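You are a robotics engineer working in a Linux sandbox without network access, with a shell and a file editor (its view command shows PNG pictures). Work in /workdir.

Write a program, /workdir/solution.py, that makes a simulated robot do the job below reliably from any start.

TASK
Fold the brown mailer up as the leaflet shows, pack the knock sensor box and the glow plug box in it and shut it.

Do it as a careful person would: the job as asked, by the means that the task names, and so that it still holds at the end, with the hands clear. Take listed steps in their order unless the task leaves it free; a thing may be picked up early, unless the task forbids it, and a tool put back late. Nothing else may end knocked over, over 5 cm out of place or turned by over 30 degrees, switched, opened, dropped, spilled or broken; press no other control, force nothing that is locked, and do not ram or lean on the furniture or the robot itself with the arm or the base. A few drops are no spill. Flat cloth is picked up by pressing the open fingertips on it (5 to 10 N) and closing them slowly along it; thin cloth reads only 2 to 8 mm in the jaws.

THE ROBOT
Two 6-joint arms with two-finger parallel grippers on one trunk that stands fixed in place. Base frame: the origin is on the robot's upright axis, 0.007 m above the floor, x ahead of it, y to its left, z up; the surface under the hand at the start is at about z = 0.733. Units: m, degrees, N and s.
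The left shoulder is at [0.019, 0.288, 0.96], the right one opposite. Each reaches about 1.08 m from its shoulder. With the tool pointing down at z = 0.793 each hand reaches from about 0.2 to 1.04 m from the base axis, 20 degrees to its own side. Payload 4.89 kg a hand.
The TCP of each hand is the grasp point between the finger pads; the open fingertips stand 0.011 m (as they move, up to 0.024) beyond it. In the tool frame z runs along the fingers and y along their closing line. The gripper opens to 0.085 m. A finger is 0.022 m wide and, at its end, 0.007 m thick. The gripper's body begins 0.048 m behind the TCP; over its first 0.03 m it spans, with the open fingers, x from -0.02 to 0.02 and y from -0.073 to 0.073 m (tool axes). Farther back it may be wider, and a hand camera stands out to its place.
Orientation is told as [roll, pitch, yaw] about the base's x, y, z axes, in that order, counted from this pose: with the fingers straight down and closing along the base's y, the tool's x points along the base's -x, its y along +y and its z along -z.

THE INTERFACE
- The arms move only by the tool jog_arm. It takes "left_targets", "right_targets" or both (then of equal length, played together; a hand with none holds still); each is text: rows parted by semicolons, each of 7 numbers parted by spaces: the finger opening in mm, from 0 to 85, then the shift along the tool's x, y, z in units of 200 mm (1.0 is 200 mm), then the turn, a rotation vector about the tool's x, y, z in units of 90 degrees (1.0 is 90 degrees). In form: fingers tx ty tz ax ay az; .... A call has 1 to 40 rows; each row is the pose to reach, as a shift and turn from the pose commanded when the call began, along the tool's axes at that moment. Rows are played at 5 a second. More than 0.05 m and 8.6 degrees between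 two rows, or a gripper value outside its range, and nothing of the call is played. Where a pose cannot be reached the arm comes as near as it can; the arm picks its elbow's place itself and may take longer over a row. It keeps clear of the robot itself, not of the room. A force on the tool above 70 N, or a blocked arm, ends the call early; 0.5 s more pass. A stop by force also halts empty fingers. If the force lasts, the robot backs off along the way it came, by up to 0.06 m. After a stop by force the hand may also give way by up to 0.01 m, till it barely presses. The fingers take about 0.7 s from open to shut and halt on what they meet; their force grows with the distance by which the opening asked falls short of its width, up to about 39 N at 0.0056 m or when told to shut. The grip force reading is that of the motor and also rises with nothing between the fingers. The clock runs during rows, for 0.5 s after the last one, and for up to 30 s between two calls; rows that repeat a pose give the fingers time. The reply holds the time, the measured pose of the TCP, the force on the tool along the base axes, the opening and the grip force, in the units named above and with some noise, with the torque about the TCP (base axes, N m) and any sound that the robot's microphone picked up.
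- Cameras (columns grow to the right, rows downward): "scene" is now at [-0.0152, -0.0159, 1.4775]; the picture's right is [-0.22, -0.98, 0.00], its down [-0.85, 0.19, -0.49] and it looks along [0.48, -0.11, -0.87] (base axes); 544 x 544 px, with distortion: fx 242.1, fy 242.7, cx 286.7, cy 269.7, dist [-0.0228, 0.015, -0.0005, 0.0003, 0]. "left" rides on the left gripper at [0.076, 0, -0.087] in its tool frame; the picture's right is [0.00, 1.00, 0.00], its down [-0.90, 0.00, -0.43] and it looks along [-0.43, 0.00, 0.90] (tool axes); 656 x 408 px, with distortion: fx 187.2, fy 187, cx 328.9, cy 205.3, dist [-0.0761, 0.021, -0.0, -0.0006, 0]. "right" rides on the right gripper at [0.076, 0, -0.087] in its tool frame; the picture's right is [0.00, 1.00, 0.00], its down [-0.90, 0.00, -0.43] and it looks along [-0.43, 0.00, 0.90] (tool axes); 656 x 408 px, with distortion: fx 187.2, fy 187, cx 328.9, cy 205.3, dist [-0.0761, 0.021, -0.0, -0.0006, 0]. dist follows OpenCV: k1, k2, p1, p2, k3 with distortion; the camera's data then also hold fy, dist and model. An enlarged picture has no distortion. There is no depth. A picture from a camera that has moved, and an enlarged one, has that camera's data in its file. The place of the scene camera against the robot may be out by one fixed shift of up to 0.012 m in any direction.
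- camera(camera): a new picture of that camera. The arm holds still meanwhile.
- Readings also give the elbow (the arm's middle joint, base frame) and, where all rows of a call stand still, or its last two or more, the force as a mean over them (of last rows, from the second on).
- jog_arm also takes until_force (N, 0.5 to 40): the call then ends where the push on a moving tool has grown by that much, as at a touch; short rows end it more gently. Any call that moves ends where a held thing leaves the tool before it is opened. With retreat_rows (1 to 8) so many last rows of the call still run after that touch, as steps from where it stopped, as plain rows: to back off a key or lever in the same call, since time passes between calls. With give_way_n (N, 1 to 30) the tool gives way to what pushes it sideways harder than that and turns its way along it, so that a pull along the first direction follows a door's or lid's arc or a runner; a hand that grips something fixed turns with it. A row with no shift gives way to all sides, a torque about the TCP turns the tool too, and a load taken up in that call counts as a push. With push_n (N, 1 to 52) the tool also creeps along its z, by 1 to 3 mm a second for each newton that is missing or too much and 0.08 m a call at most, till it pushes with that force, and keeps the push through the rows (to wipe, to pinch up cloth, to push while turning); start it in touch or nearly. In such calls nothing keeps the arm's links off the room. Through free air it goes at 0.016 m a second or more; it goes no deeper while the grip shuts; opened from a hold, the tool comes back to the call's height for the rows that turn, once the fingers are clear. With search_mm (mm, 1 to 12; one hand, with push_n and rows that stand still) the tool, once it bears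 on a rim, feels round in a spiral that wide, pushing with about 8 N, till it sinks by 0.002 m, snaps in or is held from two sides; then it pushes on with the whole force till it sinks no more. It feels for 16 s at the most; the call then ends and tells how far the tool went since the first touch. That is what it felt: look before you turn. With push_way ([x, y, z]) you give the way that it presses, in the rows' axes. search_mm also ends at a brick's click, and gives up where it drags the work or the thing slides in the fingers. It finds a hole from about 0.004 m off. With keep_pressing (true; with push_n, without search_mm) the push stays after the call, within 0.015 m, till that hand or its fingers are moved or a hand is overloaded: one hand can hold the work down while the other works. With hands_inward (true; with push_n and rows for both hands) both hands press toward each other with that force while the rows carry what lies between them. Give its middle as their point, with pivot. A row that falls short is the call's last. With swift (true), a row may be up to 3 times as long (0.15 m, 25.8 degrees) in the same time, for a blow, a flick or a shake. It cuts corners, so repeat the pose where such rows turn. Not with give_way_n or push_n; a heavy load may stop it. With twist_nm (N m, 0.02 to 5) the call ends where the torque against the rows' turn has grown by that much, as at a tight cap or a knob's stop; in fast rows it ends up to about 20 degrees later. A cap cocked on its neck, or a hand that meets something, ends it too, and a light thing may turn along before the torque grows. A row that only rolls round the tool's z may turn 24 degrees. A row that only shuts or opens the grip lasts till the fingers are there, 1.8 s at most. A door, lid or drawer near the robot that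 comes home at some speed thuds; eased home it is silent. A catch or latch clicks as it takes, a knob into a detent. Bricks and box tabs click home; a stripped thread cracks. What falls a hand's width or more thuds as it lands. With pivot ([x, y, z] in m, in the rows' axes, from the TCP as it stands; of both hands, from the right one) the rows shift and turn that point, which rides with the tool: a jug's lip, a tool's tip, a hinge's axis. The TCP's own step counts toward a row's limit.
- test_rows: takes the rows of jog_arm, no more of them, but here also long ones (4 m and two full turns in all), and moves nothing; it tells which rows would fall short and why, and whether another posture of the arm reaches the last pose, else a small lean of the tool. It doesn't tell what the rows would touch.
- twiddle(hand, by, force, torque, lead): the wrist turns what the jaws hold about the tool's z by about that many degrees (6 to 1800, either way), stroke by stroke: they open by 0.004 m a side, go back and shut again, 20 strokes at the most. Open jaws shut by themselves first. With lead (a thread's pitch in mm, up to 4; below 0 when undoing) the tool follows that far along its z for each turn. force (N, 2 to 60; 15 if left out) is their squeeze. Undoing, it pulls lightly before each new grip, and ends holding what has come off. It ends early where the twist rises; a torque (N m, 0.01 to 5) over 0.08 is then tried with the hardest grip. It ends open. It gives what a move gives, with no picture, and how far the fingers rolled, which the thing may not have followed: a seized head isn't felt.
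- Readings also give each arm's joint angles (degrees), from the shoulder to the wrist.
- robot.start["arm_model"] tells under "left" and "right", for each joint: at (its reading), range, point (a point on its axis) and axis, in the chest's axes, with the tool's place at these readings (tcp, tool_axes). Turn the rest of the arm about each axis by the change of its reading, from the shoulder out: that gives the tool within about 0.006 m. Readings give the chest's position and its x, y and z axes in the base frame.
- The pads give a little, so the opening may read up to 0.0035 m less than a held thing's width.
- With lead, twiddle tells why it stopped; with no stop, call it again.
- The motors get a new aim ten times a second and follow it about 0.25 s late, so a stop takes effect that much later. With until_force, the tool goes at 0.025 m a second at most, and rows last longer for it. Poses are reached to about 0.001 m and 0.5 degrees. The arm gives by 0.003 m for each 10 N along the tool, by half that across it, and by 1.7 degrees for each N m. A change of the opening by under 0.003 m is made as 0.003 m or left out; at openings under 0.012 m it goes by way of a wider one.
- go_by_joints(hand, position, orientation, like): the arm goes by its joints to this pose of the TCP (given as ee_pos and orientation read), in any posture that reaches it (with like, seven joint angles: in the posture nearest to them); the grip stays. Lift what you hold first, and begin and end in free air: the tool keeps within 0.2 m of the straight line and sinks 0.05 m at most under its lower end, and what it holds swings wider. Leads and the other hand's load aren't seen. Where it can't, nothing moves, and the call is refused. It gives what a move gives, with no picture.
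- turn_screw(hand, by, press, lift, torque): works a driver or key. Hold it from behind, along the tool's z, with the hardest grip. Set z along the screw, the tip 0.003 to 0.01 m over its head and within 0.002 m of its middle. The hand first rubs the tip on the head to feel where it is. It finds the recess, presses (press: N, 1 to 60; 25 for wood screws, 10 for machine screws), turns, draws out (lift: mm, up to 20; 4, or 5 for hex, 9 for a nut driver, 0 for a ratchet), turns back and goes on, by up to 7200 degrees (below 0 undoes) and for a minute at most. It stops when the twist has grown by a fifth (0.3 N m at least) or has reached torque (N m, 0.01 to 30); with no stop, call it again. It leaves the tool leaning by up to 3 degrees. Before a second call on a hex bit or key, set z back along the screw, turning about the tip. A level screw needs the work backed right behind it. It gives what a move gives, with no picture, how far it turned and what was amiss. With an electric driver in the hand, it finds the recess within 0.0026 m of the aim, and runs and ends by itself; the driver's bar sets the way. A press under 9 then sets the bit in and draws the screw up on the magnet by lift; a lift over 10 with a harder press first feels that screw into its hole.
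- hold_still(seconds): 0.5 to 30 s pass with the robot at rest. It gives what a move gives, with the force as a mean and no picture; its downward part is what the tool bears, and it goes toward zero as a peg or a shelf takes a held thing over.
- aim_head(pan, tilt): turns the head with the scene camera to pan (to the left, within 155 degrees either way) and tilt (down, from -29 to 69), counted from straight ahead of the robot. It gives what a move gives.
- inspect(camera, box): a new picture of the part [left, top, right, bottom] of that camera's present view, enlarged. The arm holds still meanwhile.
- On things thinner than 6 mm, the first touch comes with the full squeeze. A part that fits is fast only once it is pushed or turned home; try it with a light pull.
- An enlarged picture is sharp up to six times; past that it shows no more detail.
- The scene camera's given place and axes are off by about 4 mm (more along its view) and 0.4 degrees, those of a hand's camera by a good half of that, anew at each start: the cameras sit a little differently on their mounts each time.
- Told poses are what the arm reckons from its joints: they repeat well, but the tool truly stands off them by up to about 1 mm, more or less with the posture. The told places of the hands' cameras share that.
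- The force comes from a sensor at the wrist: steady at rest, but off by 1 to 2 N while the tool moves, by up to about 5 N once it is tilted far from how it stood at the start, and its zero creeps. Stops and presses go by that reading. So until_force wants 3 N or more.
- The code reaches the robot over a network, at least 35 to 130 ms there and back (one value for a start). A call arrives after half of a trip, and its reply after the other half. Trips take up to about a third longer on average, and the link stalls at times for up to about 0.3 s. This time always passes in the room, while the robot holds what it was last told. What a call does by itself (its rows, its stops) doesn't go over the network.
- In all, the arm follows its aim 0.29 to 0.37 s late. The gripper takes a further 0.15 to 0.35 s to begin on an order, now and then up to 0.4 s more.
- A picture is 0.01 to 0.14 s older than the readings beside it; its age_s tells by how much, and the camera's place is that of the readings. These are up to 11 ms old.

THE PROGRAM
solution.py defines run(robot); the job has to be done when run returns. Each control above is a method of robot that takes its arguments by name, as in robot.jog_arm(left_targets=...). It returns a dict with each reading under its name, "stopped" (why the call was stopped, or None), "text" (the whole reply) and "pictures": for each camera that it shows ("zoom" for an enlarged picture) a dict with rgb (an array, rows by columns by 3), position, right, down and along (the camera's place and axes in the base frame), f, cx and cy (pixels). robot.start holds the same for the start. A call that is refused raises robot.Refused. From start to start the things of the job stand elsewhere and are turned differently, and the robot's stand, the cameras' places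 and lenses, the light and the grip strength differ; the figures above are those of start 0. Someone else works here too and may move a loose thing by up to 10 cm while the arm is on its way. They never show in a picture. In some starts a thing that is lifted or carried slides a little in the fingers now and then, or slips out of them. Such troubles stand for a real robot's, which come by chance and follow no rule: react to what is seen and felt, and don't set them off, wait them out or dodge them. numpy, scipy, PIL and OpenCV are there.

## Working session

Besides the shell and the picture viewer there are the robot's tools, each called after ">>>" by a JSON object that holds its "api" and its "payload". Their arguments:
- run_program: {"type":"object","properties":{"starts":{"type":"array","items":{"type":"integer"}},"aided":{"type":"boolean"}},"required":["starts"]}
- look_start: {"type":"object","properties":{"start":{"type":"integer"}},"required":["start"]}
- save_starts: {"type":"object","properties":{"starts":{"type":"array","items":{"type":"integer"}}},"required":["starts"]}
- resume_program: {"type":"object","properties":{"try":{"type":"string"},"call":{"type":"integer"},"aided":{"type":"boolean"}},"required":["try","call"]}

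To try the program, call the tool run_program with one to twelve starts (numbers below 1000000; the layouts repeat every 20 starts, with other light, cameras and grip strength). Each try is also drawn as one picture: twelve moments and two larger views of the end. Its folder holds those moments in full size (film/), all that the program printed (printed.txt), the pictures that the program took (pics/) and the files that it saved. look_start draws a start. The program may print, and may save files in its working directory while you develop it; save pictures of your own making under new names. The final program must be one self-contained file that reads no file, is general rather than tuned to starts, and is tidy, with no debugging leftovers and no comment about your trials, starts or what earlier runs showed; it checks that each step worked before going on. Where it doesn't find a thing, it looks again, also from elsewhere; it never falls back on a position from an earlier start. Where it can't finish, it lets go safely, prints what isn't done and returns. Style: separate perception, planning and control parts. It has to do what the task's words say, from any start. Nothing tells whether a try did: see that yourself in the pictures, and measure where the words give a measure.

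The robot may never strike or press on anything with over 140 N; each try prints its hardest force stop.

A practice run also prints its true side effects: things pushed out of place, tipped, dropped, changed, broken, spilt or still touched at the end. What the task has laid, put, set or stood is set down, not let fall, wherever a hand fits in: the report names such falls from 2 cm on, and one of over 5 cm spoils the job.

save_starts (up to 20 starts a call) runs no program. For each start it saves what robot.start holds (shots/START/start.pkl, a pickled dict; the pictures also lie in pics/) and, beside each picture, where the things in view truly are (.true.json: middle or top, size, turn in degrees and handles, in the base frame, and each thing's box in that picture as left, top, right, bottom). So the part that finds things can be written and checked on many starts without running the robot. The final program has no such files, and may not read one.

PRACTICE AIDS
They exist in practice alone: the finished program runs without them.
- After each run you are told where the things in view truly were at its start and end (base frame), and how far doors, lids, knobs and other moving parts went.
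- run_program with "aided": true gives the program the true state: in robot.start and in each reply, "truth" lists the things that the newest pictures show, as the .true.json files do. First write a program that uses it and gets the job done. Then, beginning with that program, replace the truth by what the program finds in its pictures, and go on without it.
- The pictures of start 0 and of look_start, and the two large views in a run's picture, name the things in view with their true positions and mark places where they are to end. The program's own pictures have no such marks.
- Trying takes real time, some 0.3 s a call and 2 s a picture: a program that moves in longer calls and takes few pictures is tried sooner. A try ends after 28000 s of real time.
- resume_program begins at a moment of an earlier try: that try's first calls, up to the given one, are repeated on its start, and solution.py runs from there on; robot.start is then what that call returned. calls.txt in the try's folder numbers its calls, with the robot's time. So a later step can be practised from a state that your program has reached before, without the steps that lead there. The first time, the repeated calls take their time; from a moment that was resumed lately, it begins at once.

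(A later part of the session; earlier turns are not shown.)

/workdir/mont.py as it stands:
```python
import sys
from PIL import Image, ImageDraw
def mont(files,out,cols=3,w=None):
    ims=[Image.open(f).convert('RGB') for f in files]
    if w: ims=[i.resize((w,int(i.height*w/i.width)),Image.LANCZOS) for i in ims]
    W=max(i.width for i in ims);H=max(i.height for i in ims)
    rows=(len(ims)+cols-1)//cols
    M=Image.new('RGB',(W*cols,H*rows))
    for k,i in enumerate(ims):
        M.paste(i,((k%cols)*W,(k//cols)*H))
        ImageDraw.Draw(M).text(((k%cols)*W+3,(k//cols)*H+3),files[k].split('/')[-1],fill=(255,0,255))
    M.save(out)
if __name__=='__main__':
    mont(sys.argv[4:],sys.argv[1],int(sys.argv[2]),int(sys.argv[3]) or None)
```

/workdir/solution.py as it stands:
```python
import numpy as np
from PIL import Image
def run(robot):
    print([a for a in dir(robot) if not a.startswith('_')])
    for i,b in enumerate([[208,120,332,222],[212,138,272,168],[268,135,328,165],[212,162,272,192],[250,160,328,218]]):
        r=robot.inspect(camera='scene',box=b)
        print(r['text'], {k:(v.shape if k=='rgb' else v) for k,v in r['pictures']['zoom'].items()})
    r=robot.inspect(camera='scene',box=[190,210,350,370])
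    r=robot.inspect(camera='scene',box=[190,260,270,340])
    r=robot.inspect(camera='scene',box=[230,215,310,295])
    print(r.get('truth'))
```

View /workdir/v/a.png

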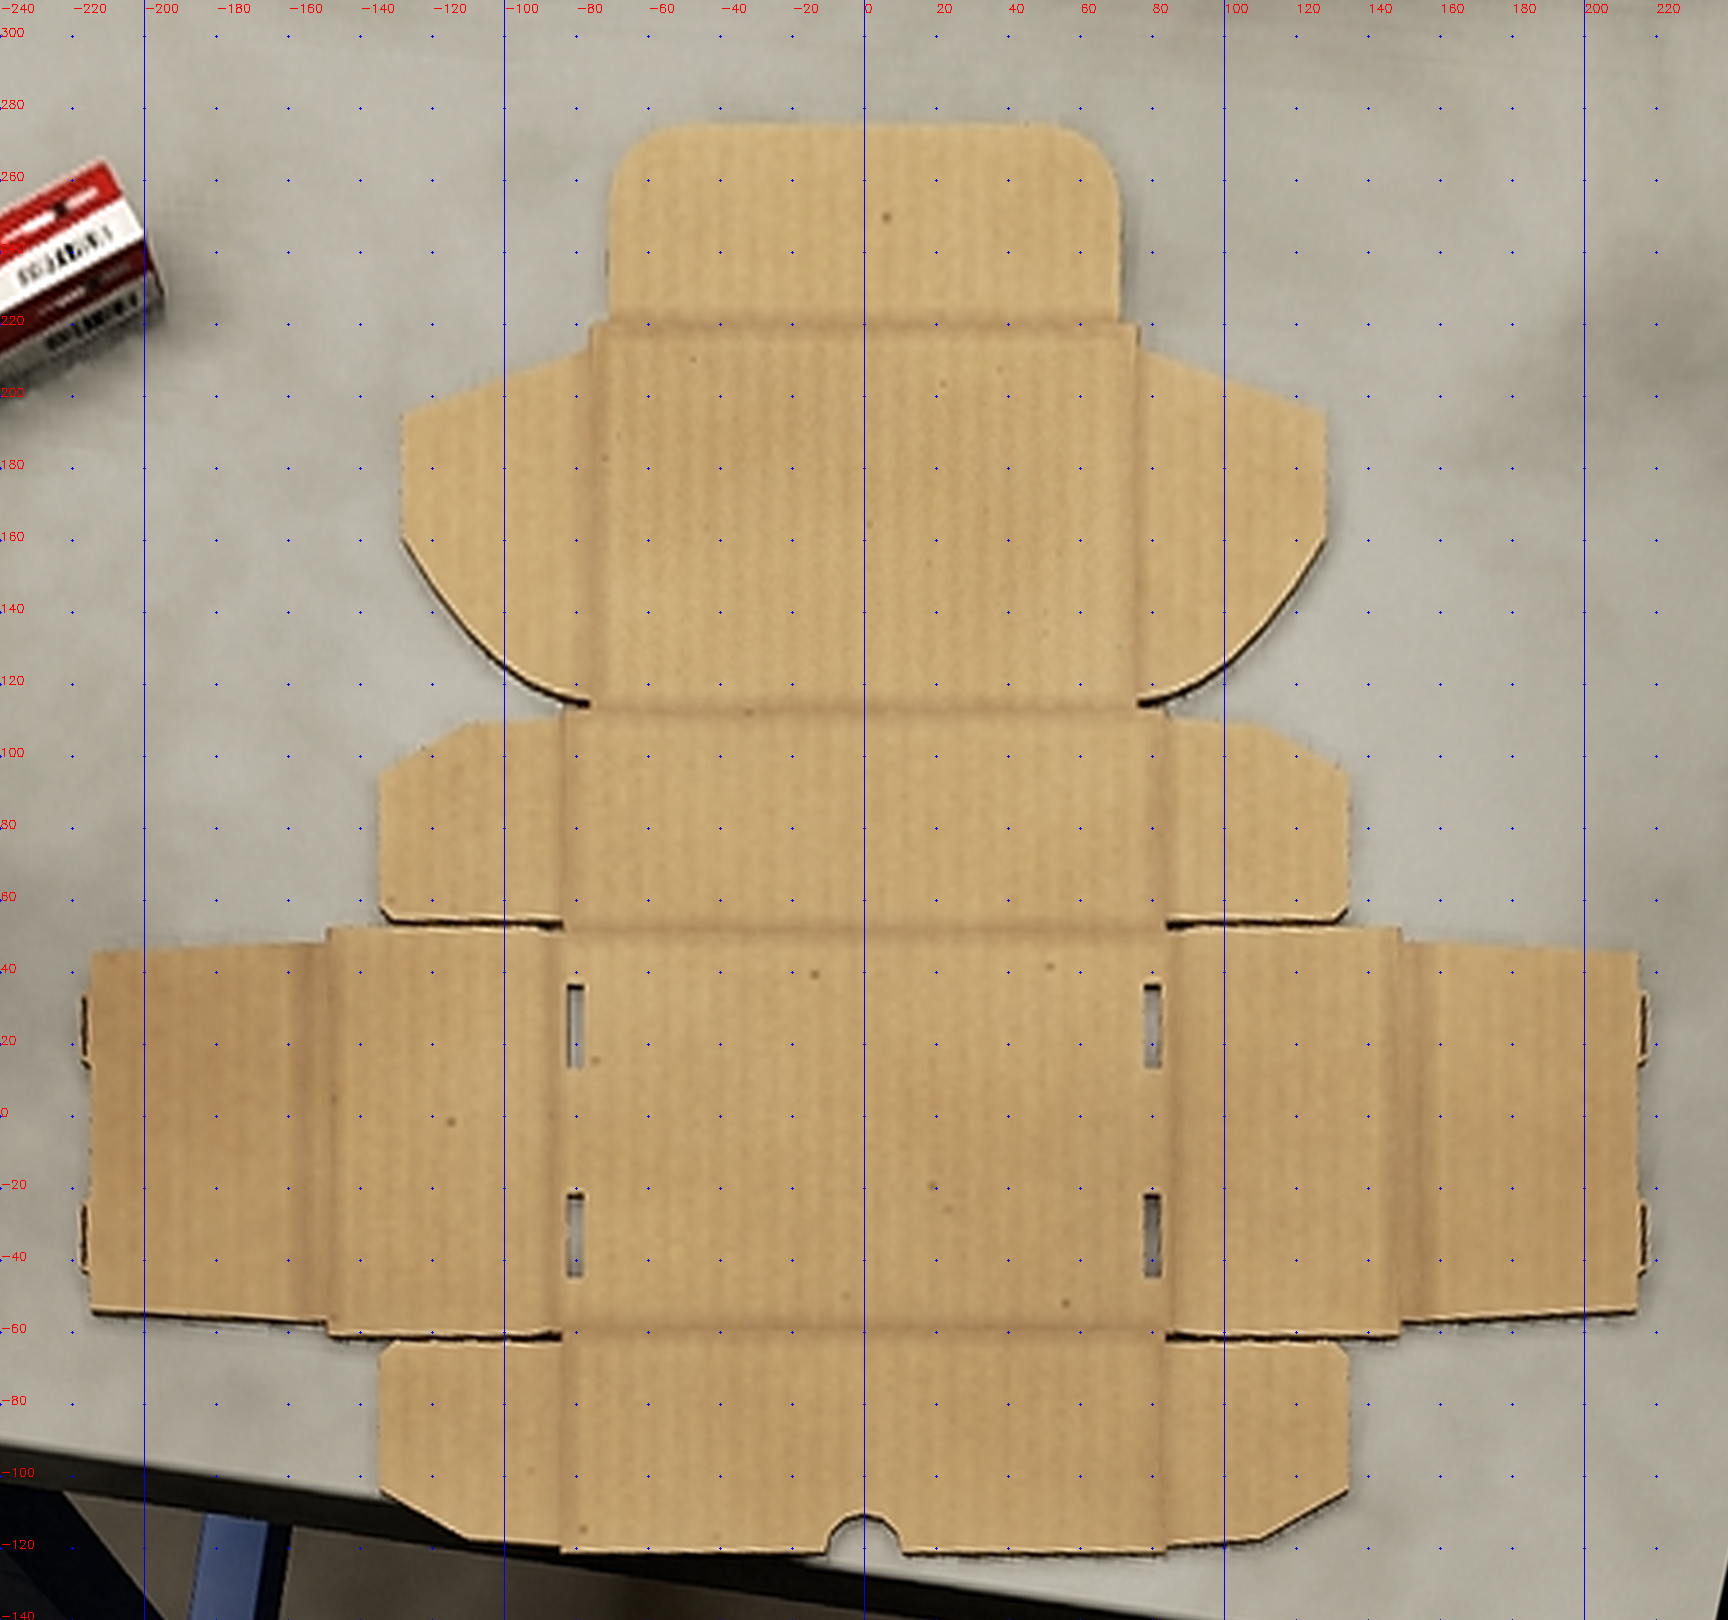

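```bash
mkdir -p /workdir/dev; cd /workdir; cat > dev/lib0.py <<'E'
import time
import numpy as np
import cv2
from scipy.spatial.transform import Rotation as Rot, Slerp
np.set_printoptions(precision=1,suppress=True,linewidth=200)
DOWN=np.diag([-1.,1.,-1.])
def rot(axis,deg):
    a={'x':[1,0,0],'y':[0,1,0],'z':[0,0,1]}[axis] if isinstance(axis,str) else np.asarray(axis,float)/np.linalg.norm(axis)
    return Rot.from_rotvec(np.radians(deg)*np.asarray(a,float)).as_matrix()
def V(*a): return np.array(a,float)
class Pose:
    def __init__(s,p,R,g): s.p=np.array(p,float);s.R=np.array(R);s.g=g
def tipz(g):
    y=g/2-5.7
    return np.sqrt(57.49**2-y*y)-44+11
class Bot:
    """mm units"""
    def __init__(s,robot):
        s.r=robot;s.last=robot.start;s.T={}
        s.note(robot.start)
        s.cmd={h:s.meas(h) for h in('left','right')}
        for h in s.cmd:
            g=s.cmd[h].g; s.cmd[h].g=0 if g<4 else min(85,round(g))
    def note(s,r):
        if 'left_ee_pos' in r: s.last=r
        s.new=set()
        for t in r.get('truth') or []:
            s.T[t['name']]=t;s.new.add(t['name'])
        return r
    def meas(s,h):
        r=s.last
        return Pose(np.array(r[h+'_ee_pos'])*1000,Rot.from_euler('xyz',r[h+'_orientation'],degrees=True).as_matrix()@DOWN,r[h+'_finger_gap']*1000)
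    def force(s,h): return np.array(s.last[h+'_wrist_force'])
    def text(s,h,rows):
        c=s.cmd[h]
        return ';'.join('%.2f '%q.g+' '.join('%.5f'%v for v in np.r_[c.R.T@(q.p-c.p)/200,Rot.from_matrix(c.R.T@q.R).as_rotvec(degrees=True)/90]) for q in rows)
    def rows(s,paths,step,turn):
        out={h:[] for h in paths};n=max(len(p) for p in paths.values())
        cur={h:s.cmd[h] for h in paths}
        for i in range(n):
            nx={h:p[min(i,len(p)-1)] for h,p in paths.items()}
            k=1
            for h in paths:
                k=max(k,np.linalg.norm(nx[h].p-cur[h].p)/step,np.degrees(Rot.from_matrix(cur[h].R.T@nx[h].R).magnitude())/turn)
            k=int(np.ceil(k-1e-9))
            for h in paths:
                a,b=cur[h],nx[h];rv=Rot.from_matrix(a.R.T@b.R).as_rotvec()
                for j in range(1,k+1):
                    t=j/k;out[h].append(Pose(a.p+(b.p-a.p)*t,a.R@Rot.from_rotvec(rv*t).as_matrix(),a.g+(b.g-a.g)*t))
            cur=nx
        return out
    def move(s,left=None,right=None,step=40,turn=8,wait=0,**kw):
        paths={h:(p if isinstance(p,list) else [p]) for h,p in(('left',left),('right',right)) if p is not None}
        rows=s.rows(paths,step,turn)
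        for h in rows: rows[h]+=[rows[h][-1]]*wait
        n=len(next(iter(rows.values())))
        for i in range(0,n,40):
            r=s.note(s.r.jog_arm(**{h+'_targets':s.text(h,rows[h][i:i+40]) for h in rows},**kw))
            for h in rows: s.cmd[h]=rows[h][i:i+40][-1]
            extra=[l for l in r['text'].split('\n') if not l.startswith(('left_','right_','chest','head','time_s'))]
            if extra or r['stopped']: print('   >>',r['time_s'],r['stopped'],extra)
            if r['stopped'] or 'push_n' in kw:
                for h in rows:
                    m=s.meas(h);s.cmd[h]=Pose(m.p,m.R,s.cmd[h].g)
                if r['stopped']: break
        return r
    def frame(s):
        m=s.T['brown mailer'];s.M=rot('z',m['yaw']);s.o=V(m['centre'][0],m['centre'][1],m['foot_top_z'][0])*1000
    def at(s,tip,R,g=0,off=(0,0)):
        R=s.M@R
        return Pose(s.o+s.M@V(*tip)-R@V(off[0],off[1],tipz(g)),R,g)
    def tip(s,h,off=(0,0)):
        m=s.meas(h);return s.M.T@(m.p+m.R@V(off[0],off[1],tipz(m.g))-s.o)
    def angles(s):
        m=s.T['brown mailer']
        return ' '.join('%s=%.0f'%(''.join(w[0] for w in n.split()[2:]),t['now']) for n,t in sorted(s.T.items()) if n in s.new and 'now' in t and n.startswith('brown') and abs(t['now'])>0.5)+' | %s %s %s'%(s.M.T@(np.array(m['centre'])*1000-s.o),m['yaw'],m['tilt'])
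    def log(s,tag=''):
        print(tag,'t=%.1f'%s.last['time_s'],'L',s.tip('left'),s.M.T@s.force('left'),'R',s.tip('right'),s.M.T@s.force('right'),s.angles())
    def zoom(s,c=(0,40,40),half=230,cam='scene'):
        if not hasattr(s,'cam') or cam!='scene':
            P=s.note(s.r.camera(camera=cam))['pictures'][cam]
            if cam=='scene': s.cam=P
        else: P=s.cam
        d=(s.o+s.M@V(*c))/1000-P['position'];z=d@P['along'];u=P['cx']+P['f']*(d@P['right'])/z;v=P['cy']+P['f']*(d@P['down'])/z;w=half/1000*P['f']/z
        H,W=P['rgb'].shape[:2]
        return s.note(s.r.inspect(camera=cam,box=[max(0,int(u-w*W/H)),max(0,int(v-w)),min(W,int(u+w*W/H)),min(H,int(v+w))]))
def ori(cam,lean=0,toward=0):
    """camera side azimuth; body leans toward azimuth"""
    return rot([-np.sin(np.radians(toward)),np.cos(np.radians(toward)),0],lean)@rot('z',cam-180)@DOWN
E
cat > dev/e1.py <<'E'
def run(robot):
    b=Bot(robot);b.frame()
    t=time.time()
    r=b.move(left=Pose([550,300,1000],DOWN,85),right=Pose([500,-50,950],DOWN,0))
    print(time.time()-t,r['text'],list(r['pictures']),len(r['truth']),type(r),type(r['pictures']))
    # left camera looks at the right hand from the side
    R=rot('x',-65)@rot('z',90)@DOWN
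    print(R)
    R=rot('x',-115)@rot('z',90)@DOWN
    R=rot('x',-65)@rot('z',-90)@DOWN
    r=b.move(left=Pose([500,200,1020],R,85))
    print(r['text'])
    for yaw in (0,90):
        for g in (0,40,85):
            r=b.move(right=Pose([500,-50,950],rot('z',yaw)@DOWN,g),wait=4)
            print(r['text'])
            b.note(robot.camera(camera='left'));print(sorted(b.new))
            b.note(robot.inspect(camera='left',box=[329-130,205-80,329+130,205+80]))
    b.zoom();print(sorted(b.new))
    b.zoom((0,-80,0),50);print(sorted(b.new))
E
cat dev/lib0.py dev/e1.py > solution.py
```

```text
(no output)
```

>>> {"api": "run_program", "payload": {"starts": [9], "aided": true}}

```text
start 9: the program ran to its end; ended at 21 s after 23 calls; force stops 0; side effects: none; picture: runs/003_start9/film.png
truly, at the start (base frame, m): brown mailer middle [0.519, 0.032, 0.732], turned -81.0 degrees; knock sensor box middle [0.517, -0.268, 0.739], turned 13.0 degrees; brown mailer inside top [0.523, 0.033, 0.733], turned -81.0 degrees; glow plug box middle [0.469, 0.327, 0.741], turned 121.0 degrees; brown mailer right inner wall middle [0.547, -0.155, 0.732], turned to 0.0 degrees (shut 90.0, open 0.0); brown mailer right wall top middle [0.542, -0.121, 0.732], turned to 0.0 degrees (shut 90.0, open 0.0); brown mailer left lid wing middle [0.676, 0.158, 0.732], turned to 0.0 degrees (shut 90.0, open 0.0); brown mailer right back ear middle [0.621, -0.064, 0.732], turned to 0.0 degrees (shut 90.0, open 0.0); brown mailer right outer wall middle [0.537, -0.087, 0.732], turned to -0.0 degrees (shut 90.0, open 0.0); brown mailer left back ear middle [0.588, 0.154, 0.732], turned to 0.0 degrees (shut 90.0, open 0.0); brown mailer right lid wing middle [0.707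, -0.041, 0.732], turned to 0.0 degrees (shut 90.0, open 0.0); brown mailer right front ear middle [0.45, -0.09, 0.732], turned to -0.0 degrees (shut 90.0, open 0.0); brown mailer left inner wall middle [0.49, 0.219, 0.732], turned to 0.0 degrees (shut 90.0, open 0.0); brown mailer left wall top middle [0.495, 0.185, 0.732], turned to 0.0 degrees (shut 90.0, open 0.0); leaflet middle [0.922, 0.088, 0.863], turned -89.0 degrees; brown mailer lid middle [0.691, 0.058, 0.732], turned to -0.0 degrees (shut 90.0, open 0.0)
truly, at the end (base frame, m): brown mailer middle [0.519, 0.032, 0.732], turned -81.0 degrees; knock sensor box middle [0.517, -0.268, 0.739], turned 13.0 degrees; brown mailer inside top [0.523, 0.033, 0.733], turned -81.0 degrees; glow plug box middle [0.469, 0.327, 0.741], turned 121.0 degrees; brown mailer right outer wall middle [0.537, -0.087, 0.732], turned to -0.0 degrees (shut 90.0, open 0.0); brown mailer right front ear middle [0.45, -0.09, 0.732], turned to -0.0 degrees (shut 90.0, open 0.0); brown mailer right wall top middle [0.542, -0.121, 0.732], turned to 0.0 degrees (shut 90.0, open 0.0); brown mailer front wall middle [0.432, 0.019, 0.732], turned to 0.0 degrees (shut 90.0, open 0.0); brown mailer right inner wall middle [0.547, -0.155, 0.732], turned to 0.0 degrees (shut 90.0, open 0.0); brown mailer right back ear middle [0.621, -0.064, 0.732], turned to 0.0 degrees (shut 90.0, open 0.0); brown mailer back wall middle [0.606, 0.045, 0.732], turned to -0.0 degrees (shut 90.0, open 0.0); brown mailer left wall top middle [0.495, 0.185, 0.732], turned to 0.0 degrees (shut 90.0, open 0.0); brown mailer left inner wall middle [0.49, 0.219, 0.732], turned to 0.0 degrees (shut 90.0, open 0.0); brown mailer left outer wall middle [0.5, 0.151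, 0.732], turned to -0.0 degrees (shut 90.0, open 0.0); brown mailer left front ear middle [0.416, 0.127, 0.732], turned to -0.0 degrees (shut 90.0, open 0.0); brown mailer right lid wing middle [0.707, -0.041, 0.732], turned to 0.0 degrees (shut 90.0, open 0.0)
truly, parts that move: brown mailer right inner wall turns from 90 (shut) to 0 (open) degrees: 0 at the start, 0 to 0 on the way, 0 at the end; brown mailer right wall top turns from 90 (shut) to 0 (open) degrees: 0 at the start, 0 to 0 on the way, 0 at the end; brown mailer left lid wing turns from 90 (shut) to 0 (open) degrees: 0 at the start, 0 to 0 on the way, 0 at the end; brown mailer right back ear turns from 90 (shut) to 0 (open) degrees: 0 at the start, 0 to 0 on the way, 0 at the end; brown mailer right outer wall turns from 90 (shut) to 0 (open) degrees: -0 at the start, -0 to -0 on the way, -0 at the end; brown mailer left back ear turns from 90 (shut) to 0 (open) degrees: 0 at the start, 0 to 0 on the way, 0 at the end; brown mailer right lid wing turns from 90 (shut) to 0 (open) degrees: 0 at the start, 0 to 0 on the way, 0 at the end; brown mailer right front ear turns from 90 (shut) to 0 (open) degrees: -0 at the start, -0 to -0 on the way, -0 at the end
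n mailer right front ear', 'brown mailer right inner wall', 'brown mailer right lid wing', 'brown mailer right outer wall', 'brown mailer right wall top', 'glow plug box', 'knock sensor box']
   >> 20.6 None ["right joints allow a turn about the tool's z of: [230.0, -110.0]"]
time_s: 20.6
left_ee_pos: [0.4998, 0.1999, 1.0207]
left_orientation: [-0.5, -65.0, -89.4]
left_wrist_force: [-1.2, -0.5, -0.8]
left_mean force: [-1.45, -0.53, -0.77]
left_ft_torque: [-0.09, -0.01, 0.22]
left_finger_gap: 0.0851
left_gripper_force: 0.0
left_joint angles: [-17.7, 0.3, 0.0, 121.7, 89.0, 30.2, -126.6]
left_elbow: [0.0641, 0.414, 1.3851]
right_ee_pos: [0.5002, -0.0501, 0.9501]
right_orientation: [0.1, -0.1, 90.1]
right_wrist_force: [0.3, -0.2, 0.1]
right_mean force: [0.27, -0.01, 0.08]
right_ft_torque: [0.04, 0.05, -0.01]
right_finger_gap: 0.0851
right_gripper_force: 0.1
right_joint angles: [26.5, 15.0, 0.0, 102.1, 117.1, 89.9, -63.5]
right_elbow: [0.155, -0.365, 1.371]
right joints allow a turn about the tool's z of: [230.0, -110.0]
chest position: [-0.0, -0.0001, 0.96]
chest axes: [[1.0, 0.0, 0.0], [0.0, 1.0, 0.0], [0.0, 0.0, 1.0]]
head pan, tilt: [5.5, 57.1]
['brown mailer', 'brown mailer back wall', 'brown mailer front wall', 'brown mailer inside', 'brown mailer left front ear', 'brown mailer left inner wall', 'brown mailer left outer wall', 'brown mailer left wall top', 'brown mailer right back ear', 'brown mailer right front ear', 'brown mailer right inner wall', 'brown mailer right lid wing', 'brown mailer right outer wall', 'brown mailer right wall top', 'glow plug box', 'knock sensor box']
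['brown mailer', 'brown mailer back wall', 'brown mailer front wall', 'brown mailer inside', 'brown mailer left front ear', 'brown mailer left inner wall', 'brown mailer left outer wall', 'brown mailer left wall top', 'brown mailer right back ear', 'brown mailer right front ear', 'brown mailer right inner wall', 'brown mailer right lid wing', 'brown mailer right outer wall', 'brown mailer right wall top', 'glow plug box', 'knock sensor box']
['brown mailer', 'brown mailer back wall', 'brown mailer front wall', 'brown mailer inside', 'brown mailer left front ear', 'brown mailer left inner wall', 'brown mailer left outer wall', 'brown mailer left wall top', 'brown mailer right back ear', 'brown mailer right front ear', 'brown mailer right inner wall', 'brown mailer right lid wing', 'brown mailer right outer wall', 'brown mailer right wall top', 'glow plug box', 'knock sensor box']
```

```bash
cd /workdir; head -30 runs/003_start9/printed.txt; ls runs/003_start9/pics; python3 mont.py v/a.png 3 0 $(ls runs/003_start9/pics/*zoom.png | head -6)
```

```text
   >> 1.9 None ["left joints allow a turn about the tool's z of: [170.0, -170.0]", "right joints allow a turn about the tool's z of: [140.0, -200.0]"]
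1.3138329982757568 time_s: 1.9
left_ee_pos: [0.5503, 0.3001, 1.0004]
left_orientation: [0.0, -0.1, 0.1]
left_wrist_force: [0.3, 0.7, 0.0]
left_ft_torque: [-0.1, 0.03, -0.01]
left_finger_gap: 0.0851
left_gripper_force: 0.0
left_joint angles: [-1.6, 2.8, 0.0, 108.5, 111.4, 90.0, -1.6]
left_elbow: [0.081, 0.4141, 1.3839]
right_ee_pos: [0.4994, -0.0499, 0.9497]
right_orientation: [0.0, 0.2, 0.0]
right_wrist_force: [0.2, 0.2, -0.1]
right_ft_torque: [-0.03, 0.02, 0.02]
right_finger_gap: 0.0
right_gripper_force: 32.5
right_joint angles: [26.6, 15.0, 0.0, 102.0, 116.9, 89.9, 26.7]
right_elbow: [0.155, -0.364, 1.3699]
left joints allow a turn about the tool's z of: [170.0, -170.0]
right joints allow a turn about the tool's z of: [140.0, -200.0]
chest position: [-0.0, -0.0001, 0.96]
chest axes: [[1.0, 0.0001, -0.0001], [-0.0001, 1.0, 0.0], [0.0001, 0.0, 1.0]]
head pan, tilt: [5.5, 57.1] [] 16 <class 'dict'> <class 'dict'>
[[-0.  -1.   0. ]
 [-0.4  0.  -0.9]
 [ 0.9 -0.  -0.4]]
   >> 5.3 None ["left joints allow a turn about the tool's z of: [40.0, -300.0]"]
time_s: 5.3
left_ee_pos: [0.4996, 0.1997, 1.0208]
left_orientation: [-0.2, -65.0, -89.6]
000_left.json
000_left.png
000_right.json
000_right.png
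000_scene.json
000_scene.png
005_left.json
005_left.png
006_zoom.json
006_zoom.png
008_left.json
008_left.png
009_zoom.json
009_zoom.png
012_left.json
012_left.png
013_zoom.json
013_zoom.png
015_left.json
015_left.png
016_zoom.json
016_zoom.png
019_left.json
019_left.png
020_zoom.json
020_zoom.png
022_left.json
022_left.png
023_zoom.json
023_zoom.png
024_scene.json
024_scene.png
025_zoom.json
025_zoom.png
026_zoom.json
026_zoom.png
```

View /workdir/v/a.png

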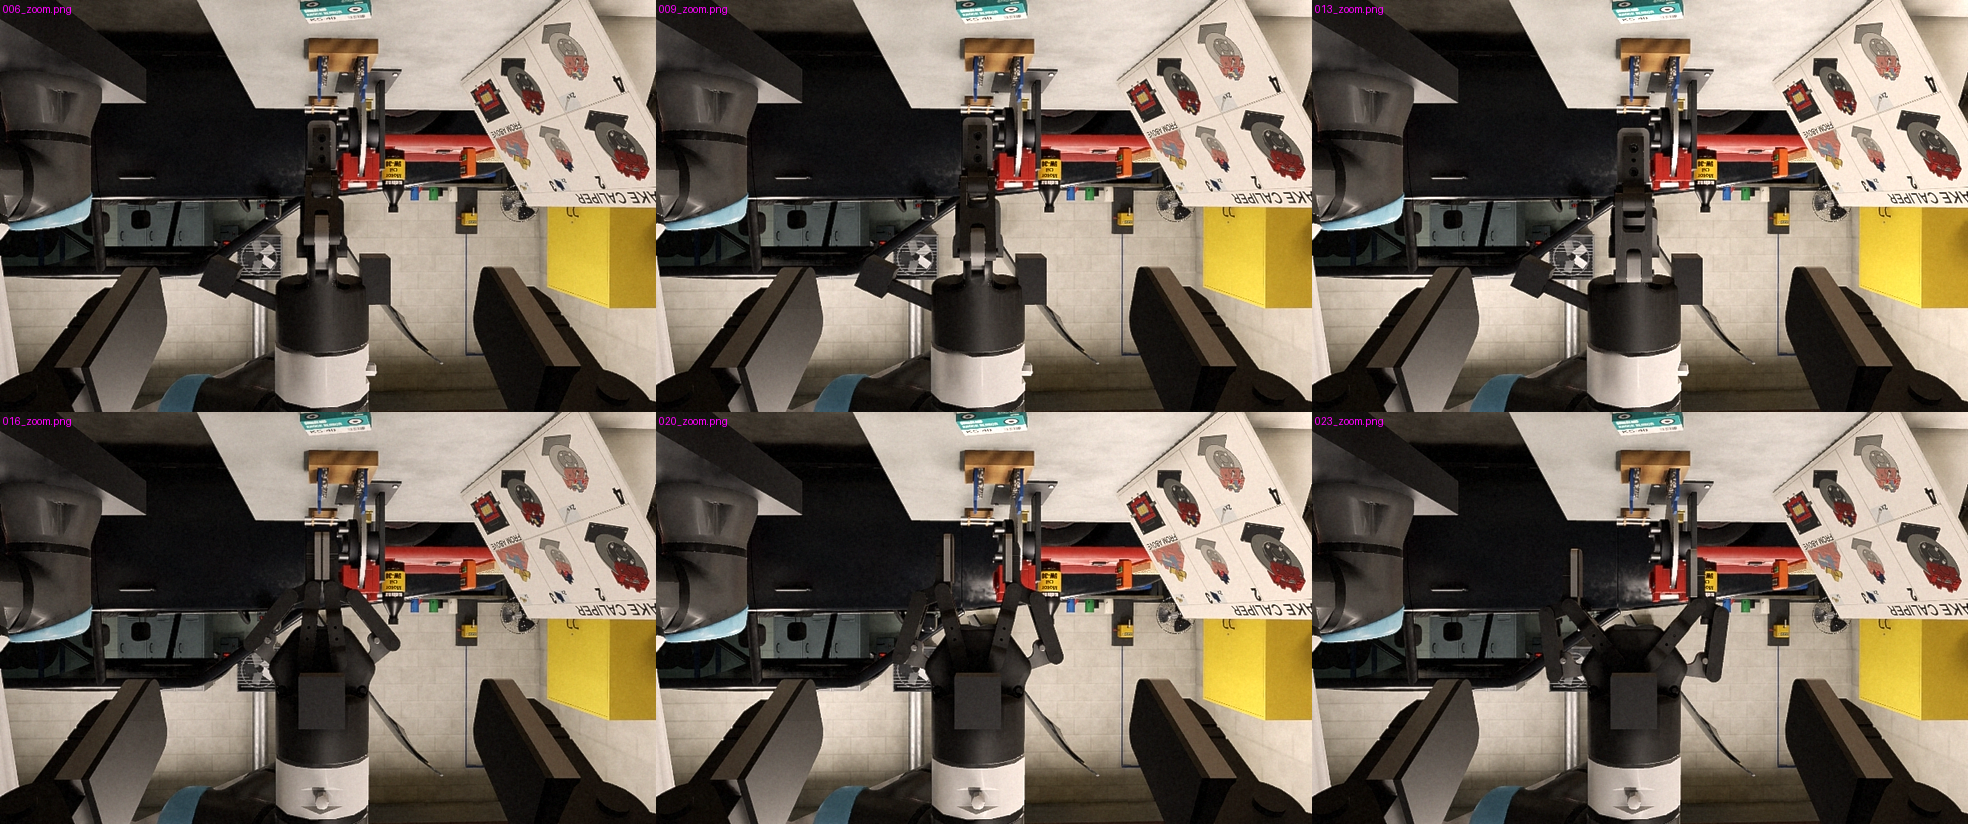

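```bash
cd /workdir; cat > rect2.py <<'E'
import json,numpy as np,cv2
def rect(f,s=4):
    J=json.load(open(f+'.json'));im=cv2.imread(f+'.png')
    x0,x1,y0,y1=-110,90,-40,190
    X,Y=np.meshgrid(np.arange(x0,x1,1/s),np.arange(y1,y0,-1/s))
    P=np.stack([.5+X/1000,np.full_like(X,-.05),.95+Y/1000],-1)-J['position']
    d=P@J['along'];u=J['cx']+J['f']*(P@J['right'])/d;v=J['cy']+J['f']*(P@J['down'])/d
    o=cv2.remap(im,u.astype('f4'),v.astype('f4'),cv2.INTER_CUBIC)
    o=(255*(o/255.)**0.5).astype('u1')
    for x in range(x0,x1,10):
        cv2.putText(o,str(x),(int((x-x0)*s),12),0,0.35,(0,0,255))
        for y in range(y0,y1,10): cv2.circle(o,(int((x-x0)*s),int((y1-y)*s)),1,(0,255,0),-1)
    for y in range(y0,y1,10):
        cv2.putText(o,str(y),(0,int((y1-y)*s)),0,0.4,(0,0,255))
    return o
p='runs/003_start9/pics/'
cv2.imwrite('v/a.png',np.vstack([np.hstack([rect(p+'006_zoom'),rect(p+'016_zoom')]),np.hstack([rect(p+'020_zoom'),rect(p+'023_zoom')])]))
E
python3 rect2.py
```

```text
(no output)
```

View /workdir/v/a.png

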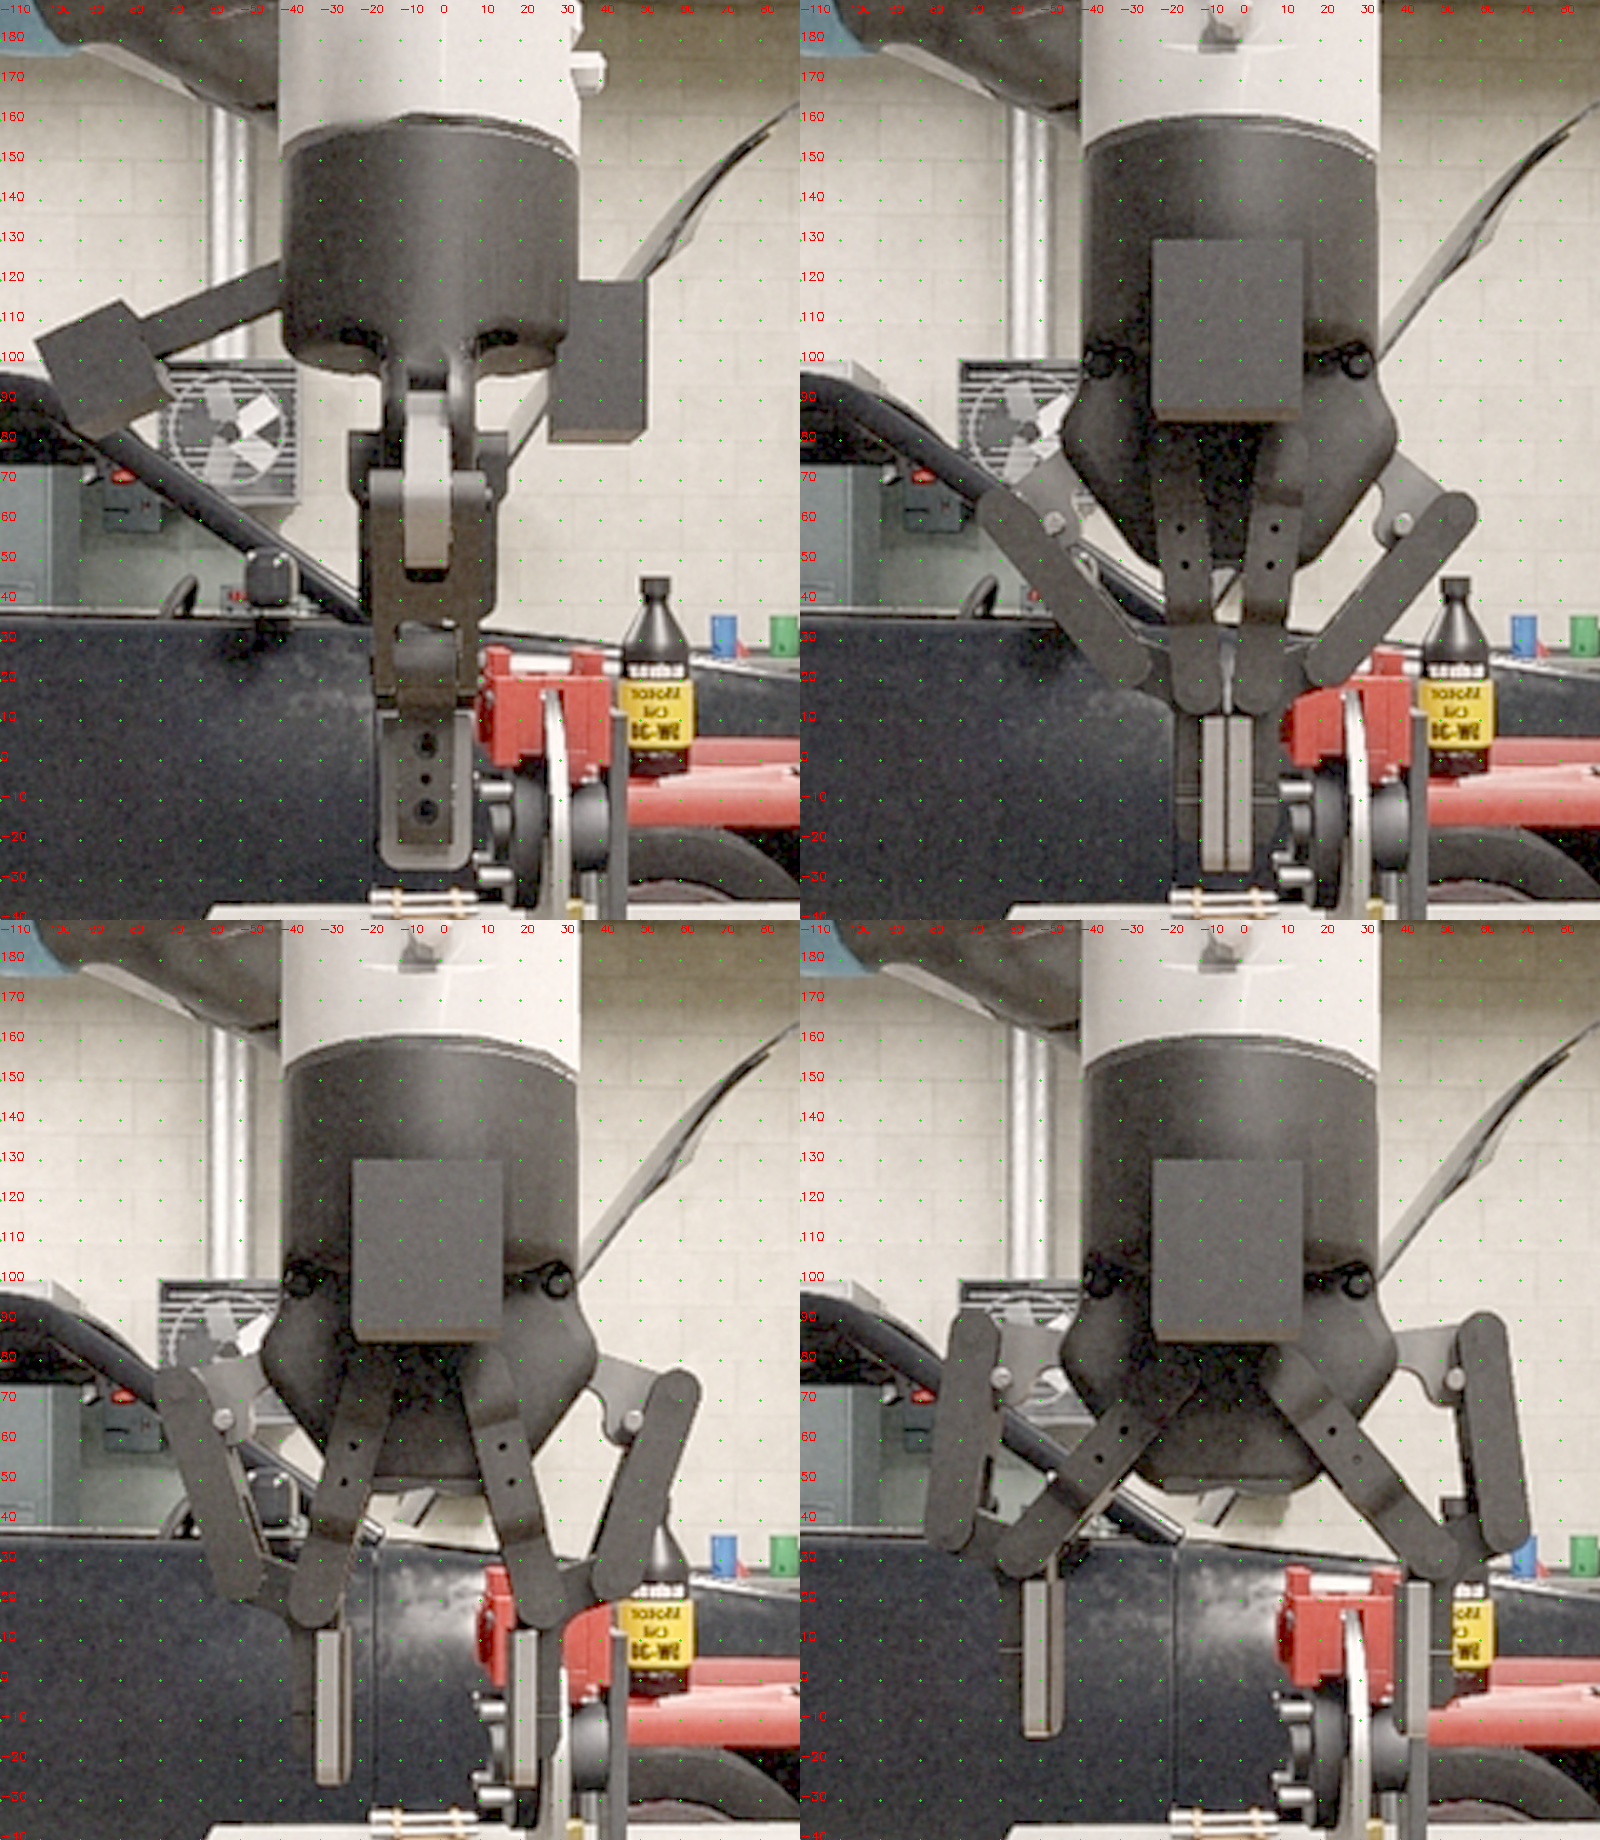

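```bash
cd /workdir; sed -i "s/('left_','right_','chest','head','time_s')/('left_','right_','chest','head','time_s','left joints allow','right joints allow')/" dev/lib0.py; cat > dev/e2.py <<'E'
def run(robot):
    b=Bot(robot);b.frame()
    RL=ori(180,20,180);RR=ori(0)
    b.move(left=b.at((-40,0,150),RL),right=b.at((245,0,150),RR))
    b.move(left=b.at((-40,0,12),RL,off=(11,0)),right=b.at((245,0,10),RR),wait=2);b.log('above')
    r=b.move(left=b.at((-40,0,-10),RL,off=(11,0)),step=2,until_force=15);b.log('L touch');print(r['text'])
    b.note(robot.hold_still(seconds=0.5));b.log('held')
    b.move(right=b.at((245,0,-10),RR),step=1,until_force=4);b.log('R touch')
    b.note(robot.hold_still(seconds=0.5));b.log('held')
    z=b.tip('right')[2]
    b.move(right=b.at((245,0,z+3),RR),wait=2);b.log('up3')
    m=b.meas('right');b.cmd['right'].p=m.p
    b.move(right=b.at((245,0,z+0.8),RR),wait=2);b.log('up')
    b.move(right=b.at((220,0,z+0.8),RR),step=1,until_force=4);b.log('edge')
    b.note(robot.hold_still(seconds=0.5));b.log('held')
    x=b.tip('right')[0]-11
    L=x-88
    def P(a,d=0): return b.at((88+11+(L-d)*np.cos(np.radians(a)),0,z+0.8+(L-d)*np.sin(np.radians(a))),RR)
    for a in (2,5,10,15,20,25,30):
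        b.move(right=P(a),step=3,wait=2);b.log('a%d'%a)
    b.zoom();b.log()
    b.move(right=P(30,-30),wait=2);b.log('off')
    b.zoom();b.log()
E
cat dev/lib0.py dev/e2.py > solution.py
```

```text
(no output)
```

>>> {"api": "run_program", "payload": {"starts": [9], "aided": true}}

```text
start 9: the program ran to its end; ended at 36 s after 21 calls; force stops 0; side effects: return box is still touched; picture: runs/004_start9/film.png
truly, at the start (base frame, m): brown mailer middle [0.519, 0.032, 0.732], turned -81.0 degrees; knock sensor box middle [0.517, -0.268, 0.739], turned 13.0 degrees; brown mailer inside top [0.523, 0.033, 0.733], turned -81.0 degrees; glow plug box middle [0.469, 0.327, 0.741], turned 121.0 degrees; brown mailer right inner wall middle [0.547, -0.155, 0.732], turned to 0.0 degrees (shut 90.0, open 0.0); brown mailer right wall top middle [0.542, -0.121, 0.732], turned to 0.0 degrees (shut 90.0, open 0.0); brown mailer left lid wing middle [0.676, 0.158, 0.732], turned to 0.0 degrees (shut 90.0, open 0.0); brown mailer right back ear middle [0.621, -0.064, 0.732], turned to 0.0 degrees (shut 90.0, open 0.0); brown mailer right outer wall middle [0.537, -0.087, 0.732], turned to -0.0 degrees (shut 90.0, open 0.0); brown mailer left back ear middle [0.588, 0.154, 0.732], turned to 0.0 degrees (shut 90.0, open 0.0); brown mailer right lid wing middle [0.707, -0.041, 0.732], turned to 0.0 degrees (shut 90.0, open 0.0); brown mailer right front ear middle [0.45, -0.09, 0.732], turned to -0.0 degrees (shut 90.0, open 0.0); brown mailer left inner wall middle [0.49, 0.219, 0.732], turned to 0.0 degrees (shut 90.0, open 0.0); brown mailer left wall top middle [0.495, 0.185, 0.732], turned to 0.0 degrees (shut 90.0, open 0.0); leaflet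 middle [0.922, 0.088, 0.863], turned -89.0 degrees; brown mailer lid middle [0.691, 0.058, 0.732], turned to -0.0 degrees (shut 90.0, open 0.0)
truly, at the end (base frame, m): brown mailer middle [0.518, 0.042, 0.732], turned -82.0 degrees; knock sensor box middle [0.517, -0.268, 0.739], turned 13.0 degrees; brown mailer inside top [0.522, 0.043, 0.733], turned -82.0 degrees; glow plug box middle [0.469, 0.327, 0.741], turned 121.0 degrees; brown mailer front wall middle [0.432, 0.029, 0.732], turned to 0.0 degrees (shut 90.0, open 0.0); brown mailer left outer wall middle [0.501, 0.161, 0.732], turned to 0.0 degrees (shut 90.0, open 0.0); brown mailer back wall middle [0.606, 0.055, 0.732], turned to -0.0 degrees (shut 90.0, open 0.0); brown mailer right inner wall middle [0.545, -0.145, 0.732], turned to -0.0 degrees (shut 90.0, open 0.0); brown mailer left front ear middle [0.417, 0.138, 0.732], turned to 0.0 degrees (shut 90.0, open 0.0); brown mailer left back ear middle [0.588, 0.163, 0.732], turned to 0.0 degrees (shut 90.0, open 0.0); brown mailer right wall top middle [0.541, -0.111, 0.732], turned to 0.0 degrees (shut 90.0, open 0.0); brown mailer left wall top middle [0.496, 0.195, 0.732], turned to -0.0 degrees (shut 90.0, open 0.0); brown mailer right outer wall middle [0.536, -0.077, 0.732], turned to 0.1 degrees (shut 90.0, open 0.0); brown mailer left inner wall middle [0.491, 0.229, 0.732], turned to -0.0 degrees (shut 90.0, open 0.0); brown mailer right front ear middle [0.448, -0.079, 0.732], turned to 0.0 degrees (shut 90.0, open 0.0); brown mailer right back ear middle [0.62, -0.054, 0.732], turned to 0.0 degrees (shut 90.0, open 0.0)
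truly, parts that move: brown mailer right inner wall turns from 90 (shut) to 0 (open) degrees: 0 at the start, 0 to 0 on the way, -0 at the end; brown mailer right wall top turns from 90 (shut) to 0 (open) degrees: 0 at the start, 0 to 0 on the way, 0 at the end; brown mailer left lid wing turns from 90 (shut) to 0 (open) degrees: 0 at the start, 0 to 0 on the way, 0 at the end; brown mailer right back ear turns from 90 (shut) to 0 (open) degrees: 0 at the start, 0 to 0 on the way, 0 at the end; brown mailer right outer wall turns from 90 (shut) to 0 (open) degrees: -0 at the start, -0 to 0.1 on the way, 0.1 at the end; brown mailer left back ear turns from 90 (shut) to 0 (open) degrees: 0 at the start, 0 to 0 on the way, 0 at the end; brown mailer right lid wing turns from 90 (shut) to 0 (open) degrees: 0 at the start, 0 to 0 on the way, 0 at the end; brown mailer right front ear turns from 90 (shut) to 0 (open) degrees: -0 at the start, -0 to -0 on the way, 0 at the end
 57.1]
stopped in row 10 (left hand): the force on the tool changed by as much as was asked; the commanded pose now lies on the row's line, as far along as the tool got
held t=8.7 L [-30.1  -0.5   6.8] [ 0.2 -1.3  3.1] R [244.7  -0.1  10. ] [-0.  -0.2  0. ]  | [0. 0. 2.] -81.0 0
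   >> 11.9 stopped in row 13 (right hand): the force on the tool changed by as much as was asked; the commanded pose now lies on the row's line, as far along as the tool got ["stopped in row 13 (right hand): the force on the tool changed by as much as was asked; the commanded pose now lies on the row's line, as far along as the tool got"]
R touch t=11.9 L [-30.2  -0.5   6.8] [-0.3 -0.7  0.6] R [244.8  -0.1   0.1] [-0.2  0.3  0.4]  | [0. 0. 2.] -81.0 0
held t=12.9 L [-30.2  -0.5   6.8] [-0.4 -0.8  0.3] R [244.8   0.    0.1] [0.  0.1 0.2]  | [0. 0. 2.] -81.0 0
up3 t=14.2 L [-30.1  -0.5   6.8] [-0.2 -0.7  0.3] R [244.8   0.    3.3] [-0.1  0.1  0.1]  | [0. 0. 2.] -81.0 0
up t=15.6 L [-30.1  -0.5   6.8] [-0.3 -0.8  0.3] R [244.9  -0.2   1.1] [-0.1  0.2  0.2]  | [0. 0. 2.] -81.0 0
edge t=21.3 L [-30.1  -0.5   6.9] [-0.4 -0.3  0.4] R [219.9   0.4   0.4] [ 0.8  0.1 -0.1]  | [-10.    0.6   2. ] -82.0 0
held t=22.4 L [-30.1  -0.5   6.8] [-0.4 -0.6  0.2] R [219.9   0.4   0.4] [ 0.4  0.  -0.2]  | [-10.    0.6   2. ] -82.0 0
a2 t=23.8 L [-30.1  -0.5   6.8] [-0.3 -0.8  0.3] R [220.1   0.2   4.3] [ 0.2  0.2 -0.5]  | [-10.    0.6   2. ] -82.0 0
a5 t=25.5 L [-30.1  -0.5   6.8] [-0.3 -0.7  0.2] R [220.    0.1  11.4] [-0.3  0.2 -0.6]  | [-10.    0.6   2. ] -82.0 0
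a10 t=27.3 L [-30.1  -0.5   6.8] [-0.2 -0.8  0.2] R [218.    0.3  21.4] [ 0.1  0.2 -0.1]  | [-10.    0.6   2. ] -82.0 0
a15 t=29.2 L [-30.1  -0.5   6.8] [-0.5 -0.5  0.6] R [215.8   0.5  31.8] [-0.5  0.2 -0.4]  | [-10.    0.6   2. ] -82.0 0
a20 t=31.1 L [-30.1  -0.5   6.8] [-0.1 -0.4  0.3] R [212.9   0.   42.1] [ 0.2  0.2 -0.4]  | [-10.    0.6   2. ] -82.0 0
a25 t=32.9 L [-30.1  -0.5   6.8] [-0.2 -0.6  0.4] R [208.6  -0.1  52.1] [ 0.1 -0.1 -0.2]  | [-10.    0.6   2. ] -82.0 0
a30 t=34.8 L [-30.1  -0.5   6.8] [-0.  -0.7  0.3] R [203.4   0.4  61.4] [-0.1  0.  -0.3]  | [-10.    0.6   2. ] -82.0 0
 t=34.8 L [-30.1  -0.5   6.8] [-0.  -0.7  0.3] R [203.4   0.4  61.4] [-0.1  0.  -0.3]  | [-10.    0.6   2. ] -82.0 0
off t=36.1 L [-29.9  -0.5   6.9] [-0.4 -0.7  0.2] R [230.   -0.4  76. ] [-0.2 -0.2 -0.1]  | [-10.    0.6   2. ] -82.0 0
 t=36.1 L [-29.9  -0.5   6.9] [-0.4 -0.7  0.2] R [230.   -0.4  76. ] [-0.2 -0.2 -0.1]  | [-10.    0.6   2. ] -82.0 0
```

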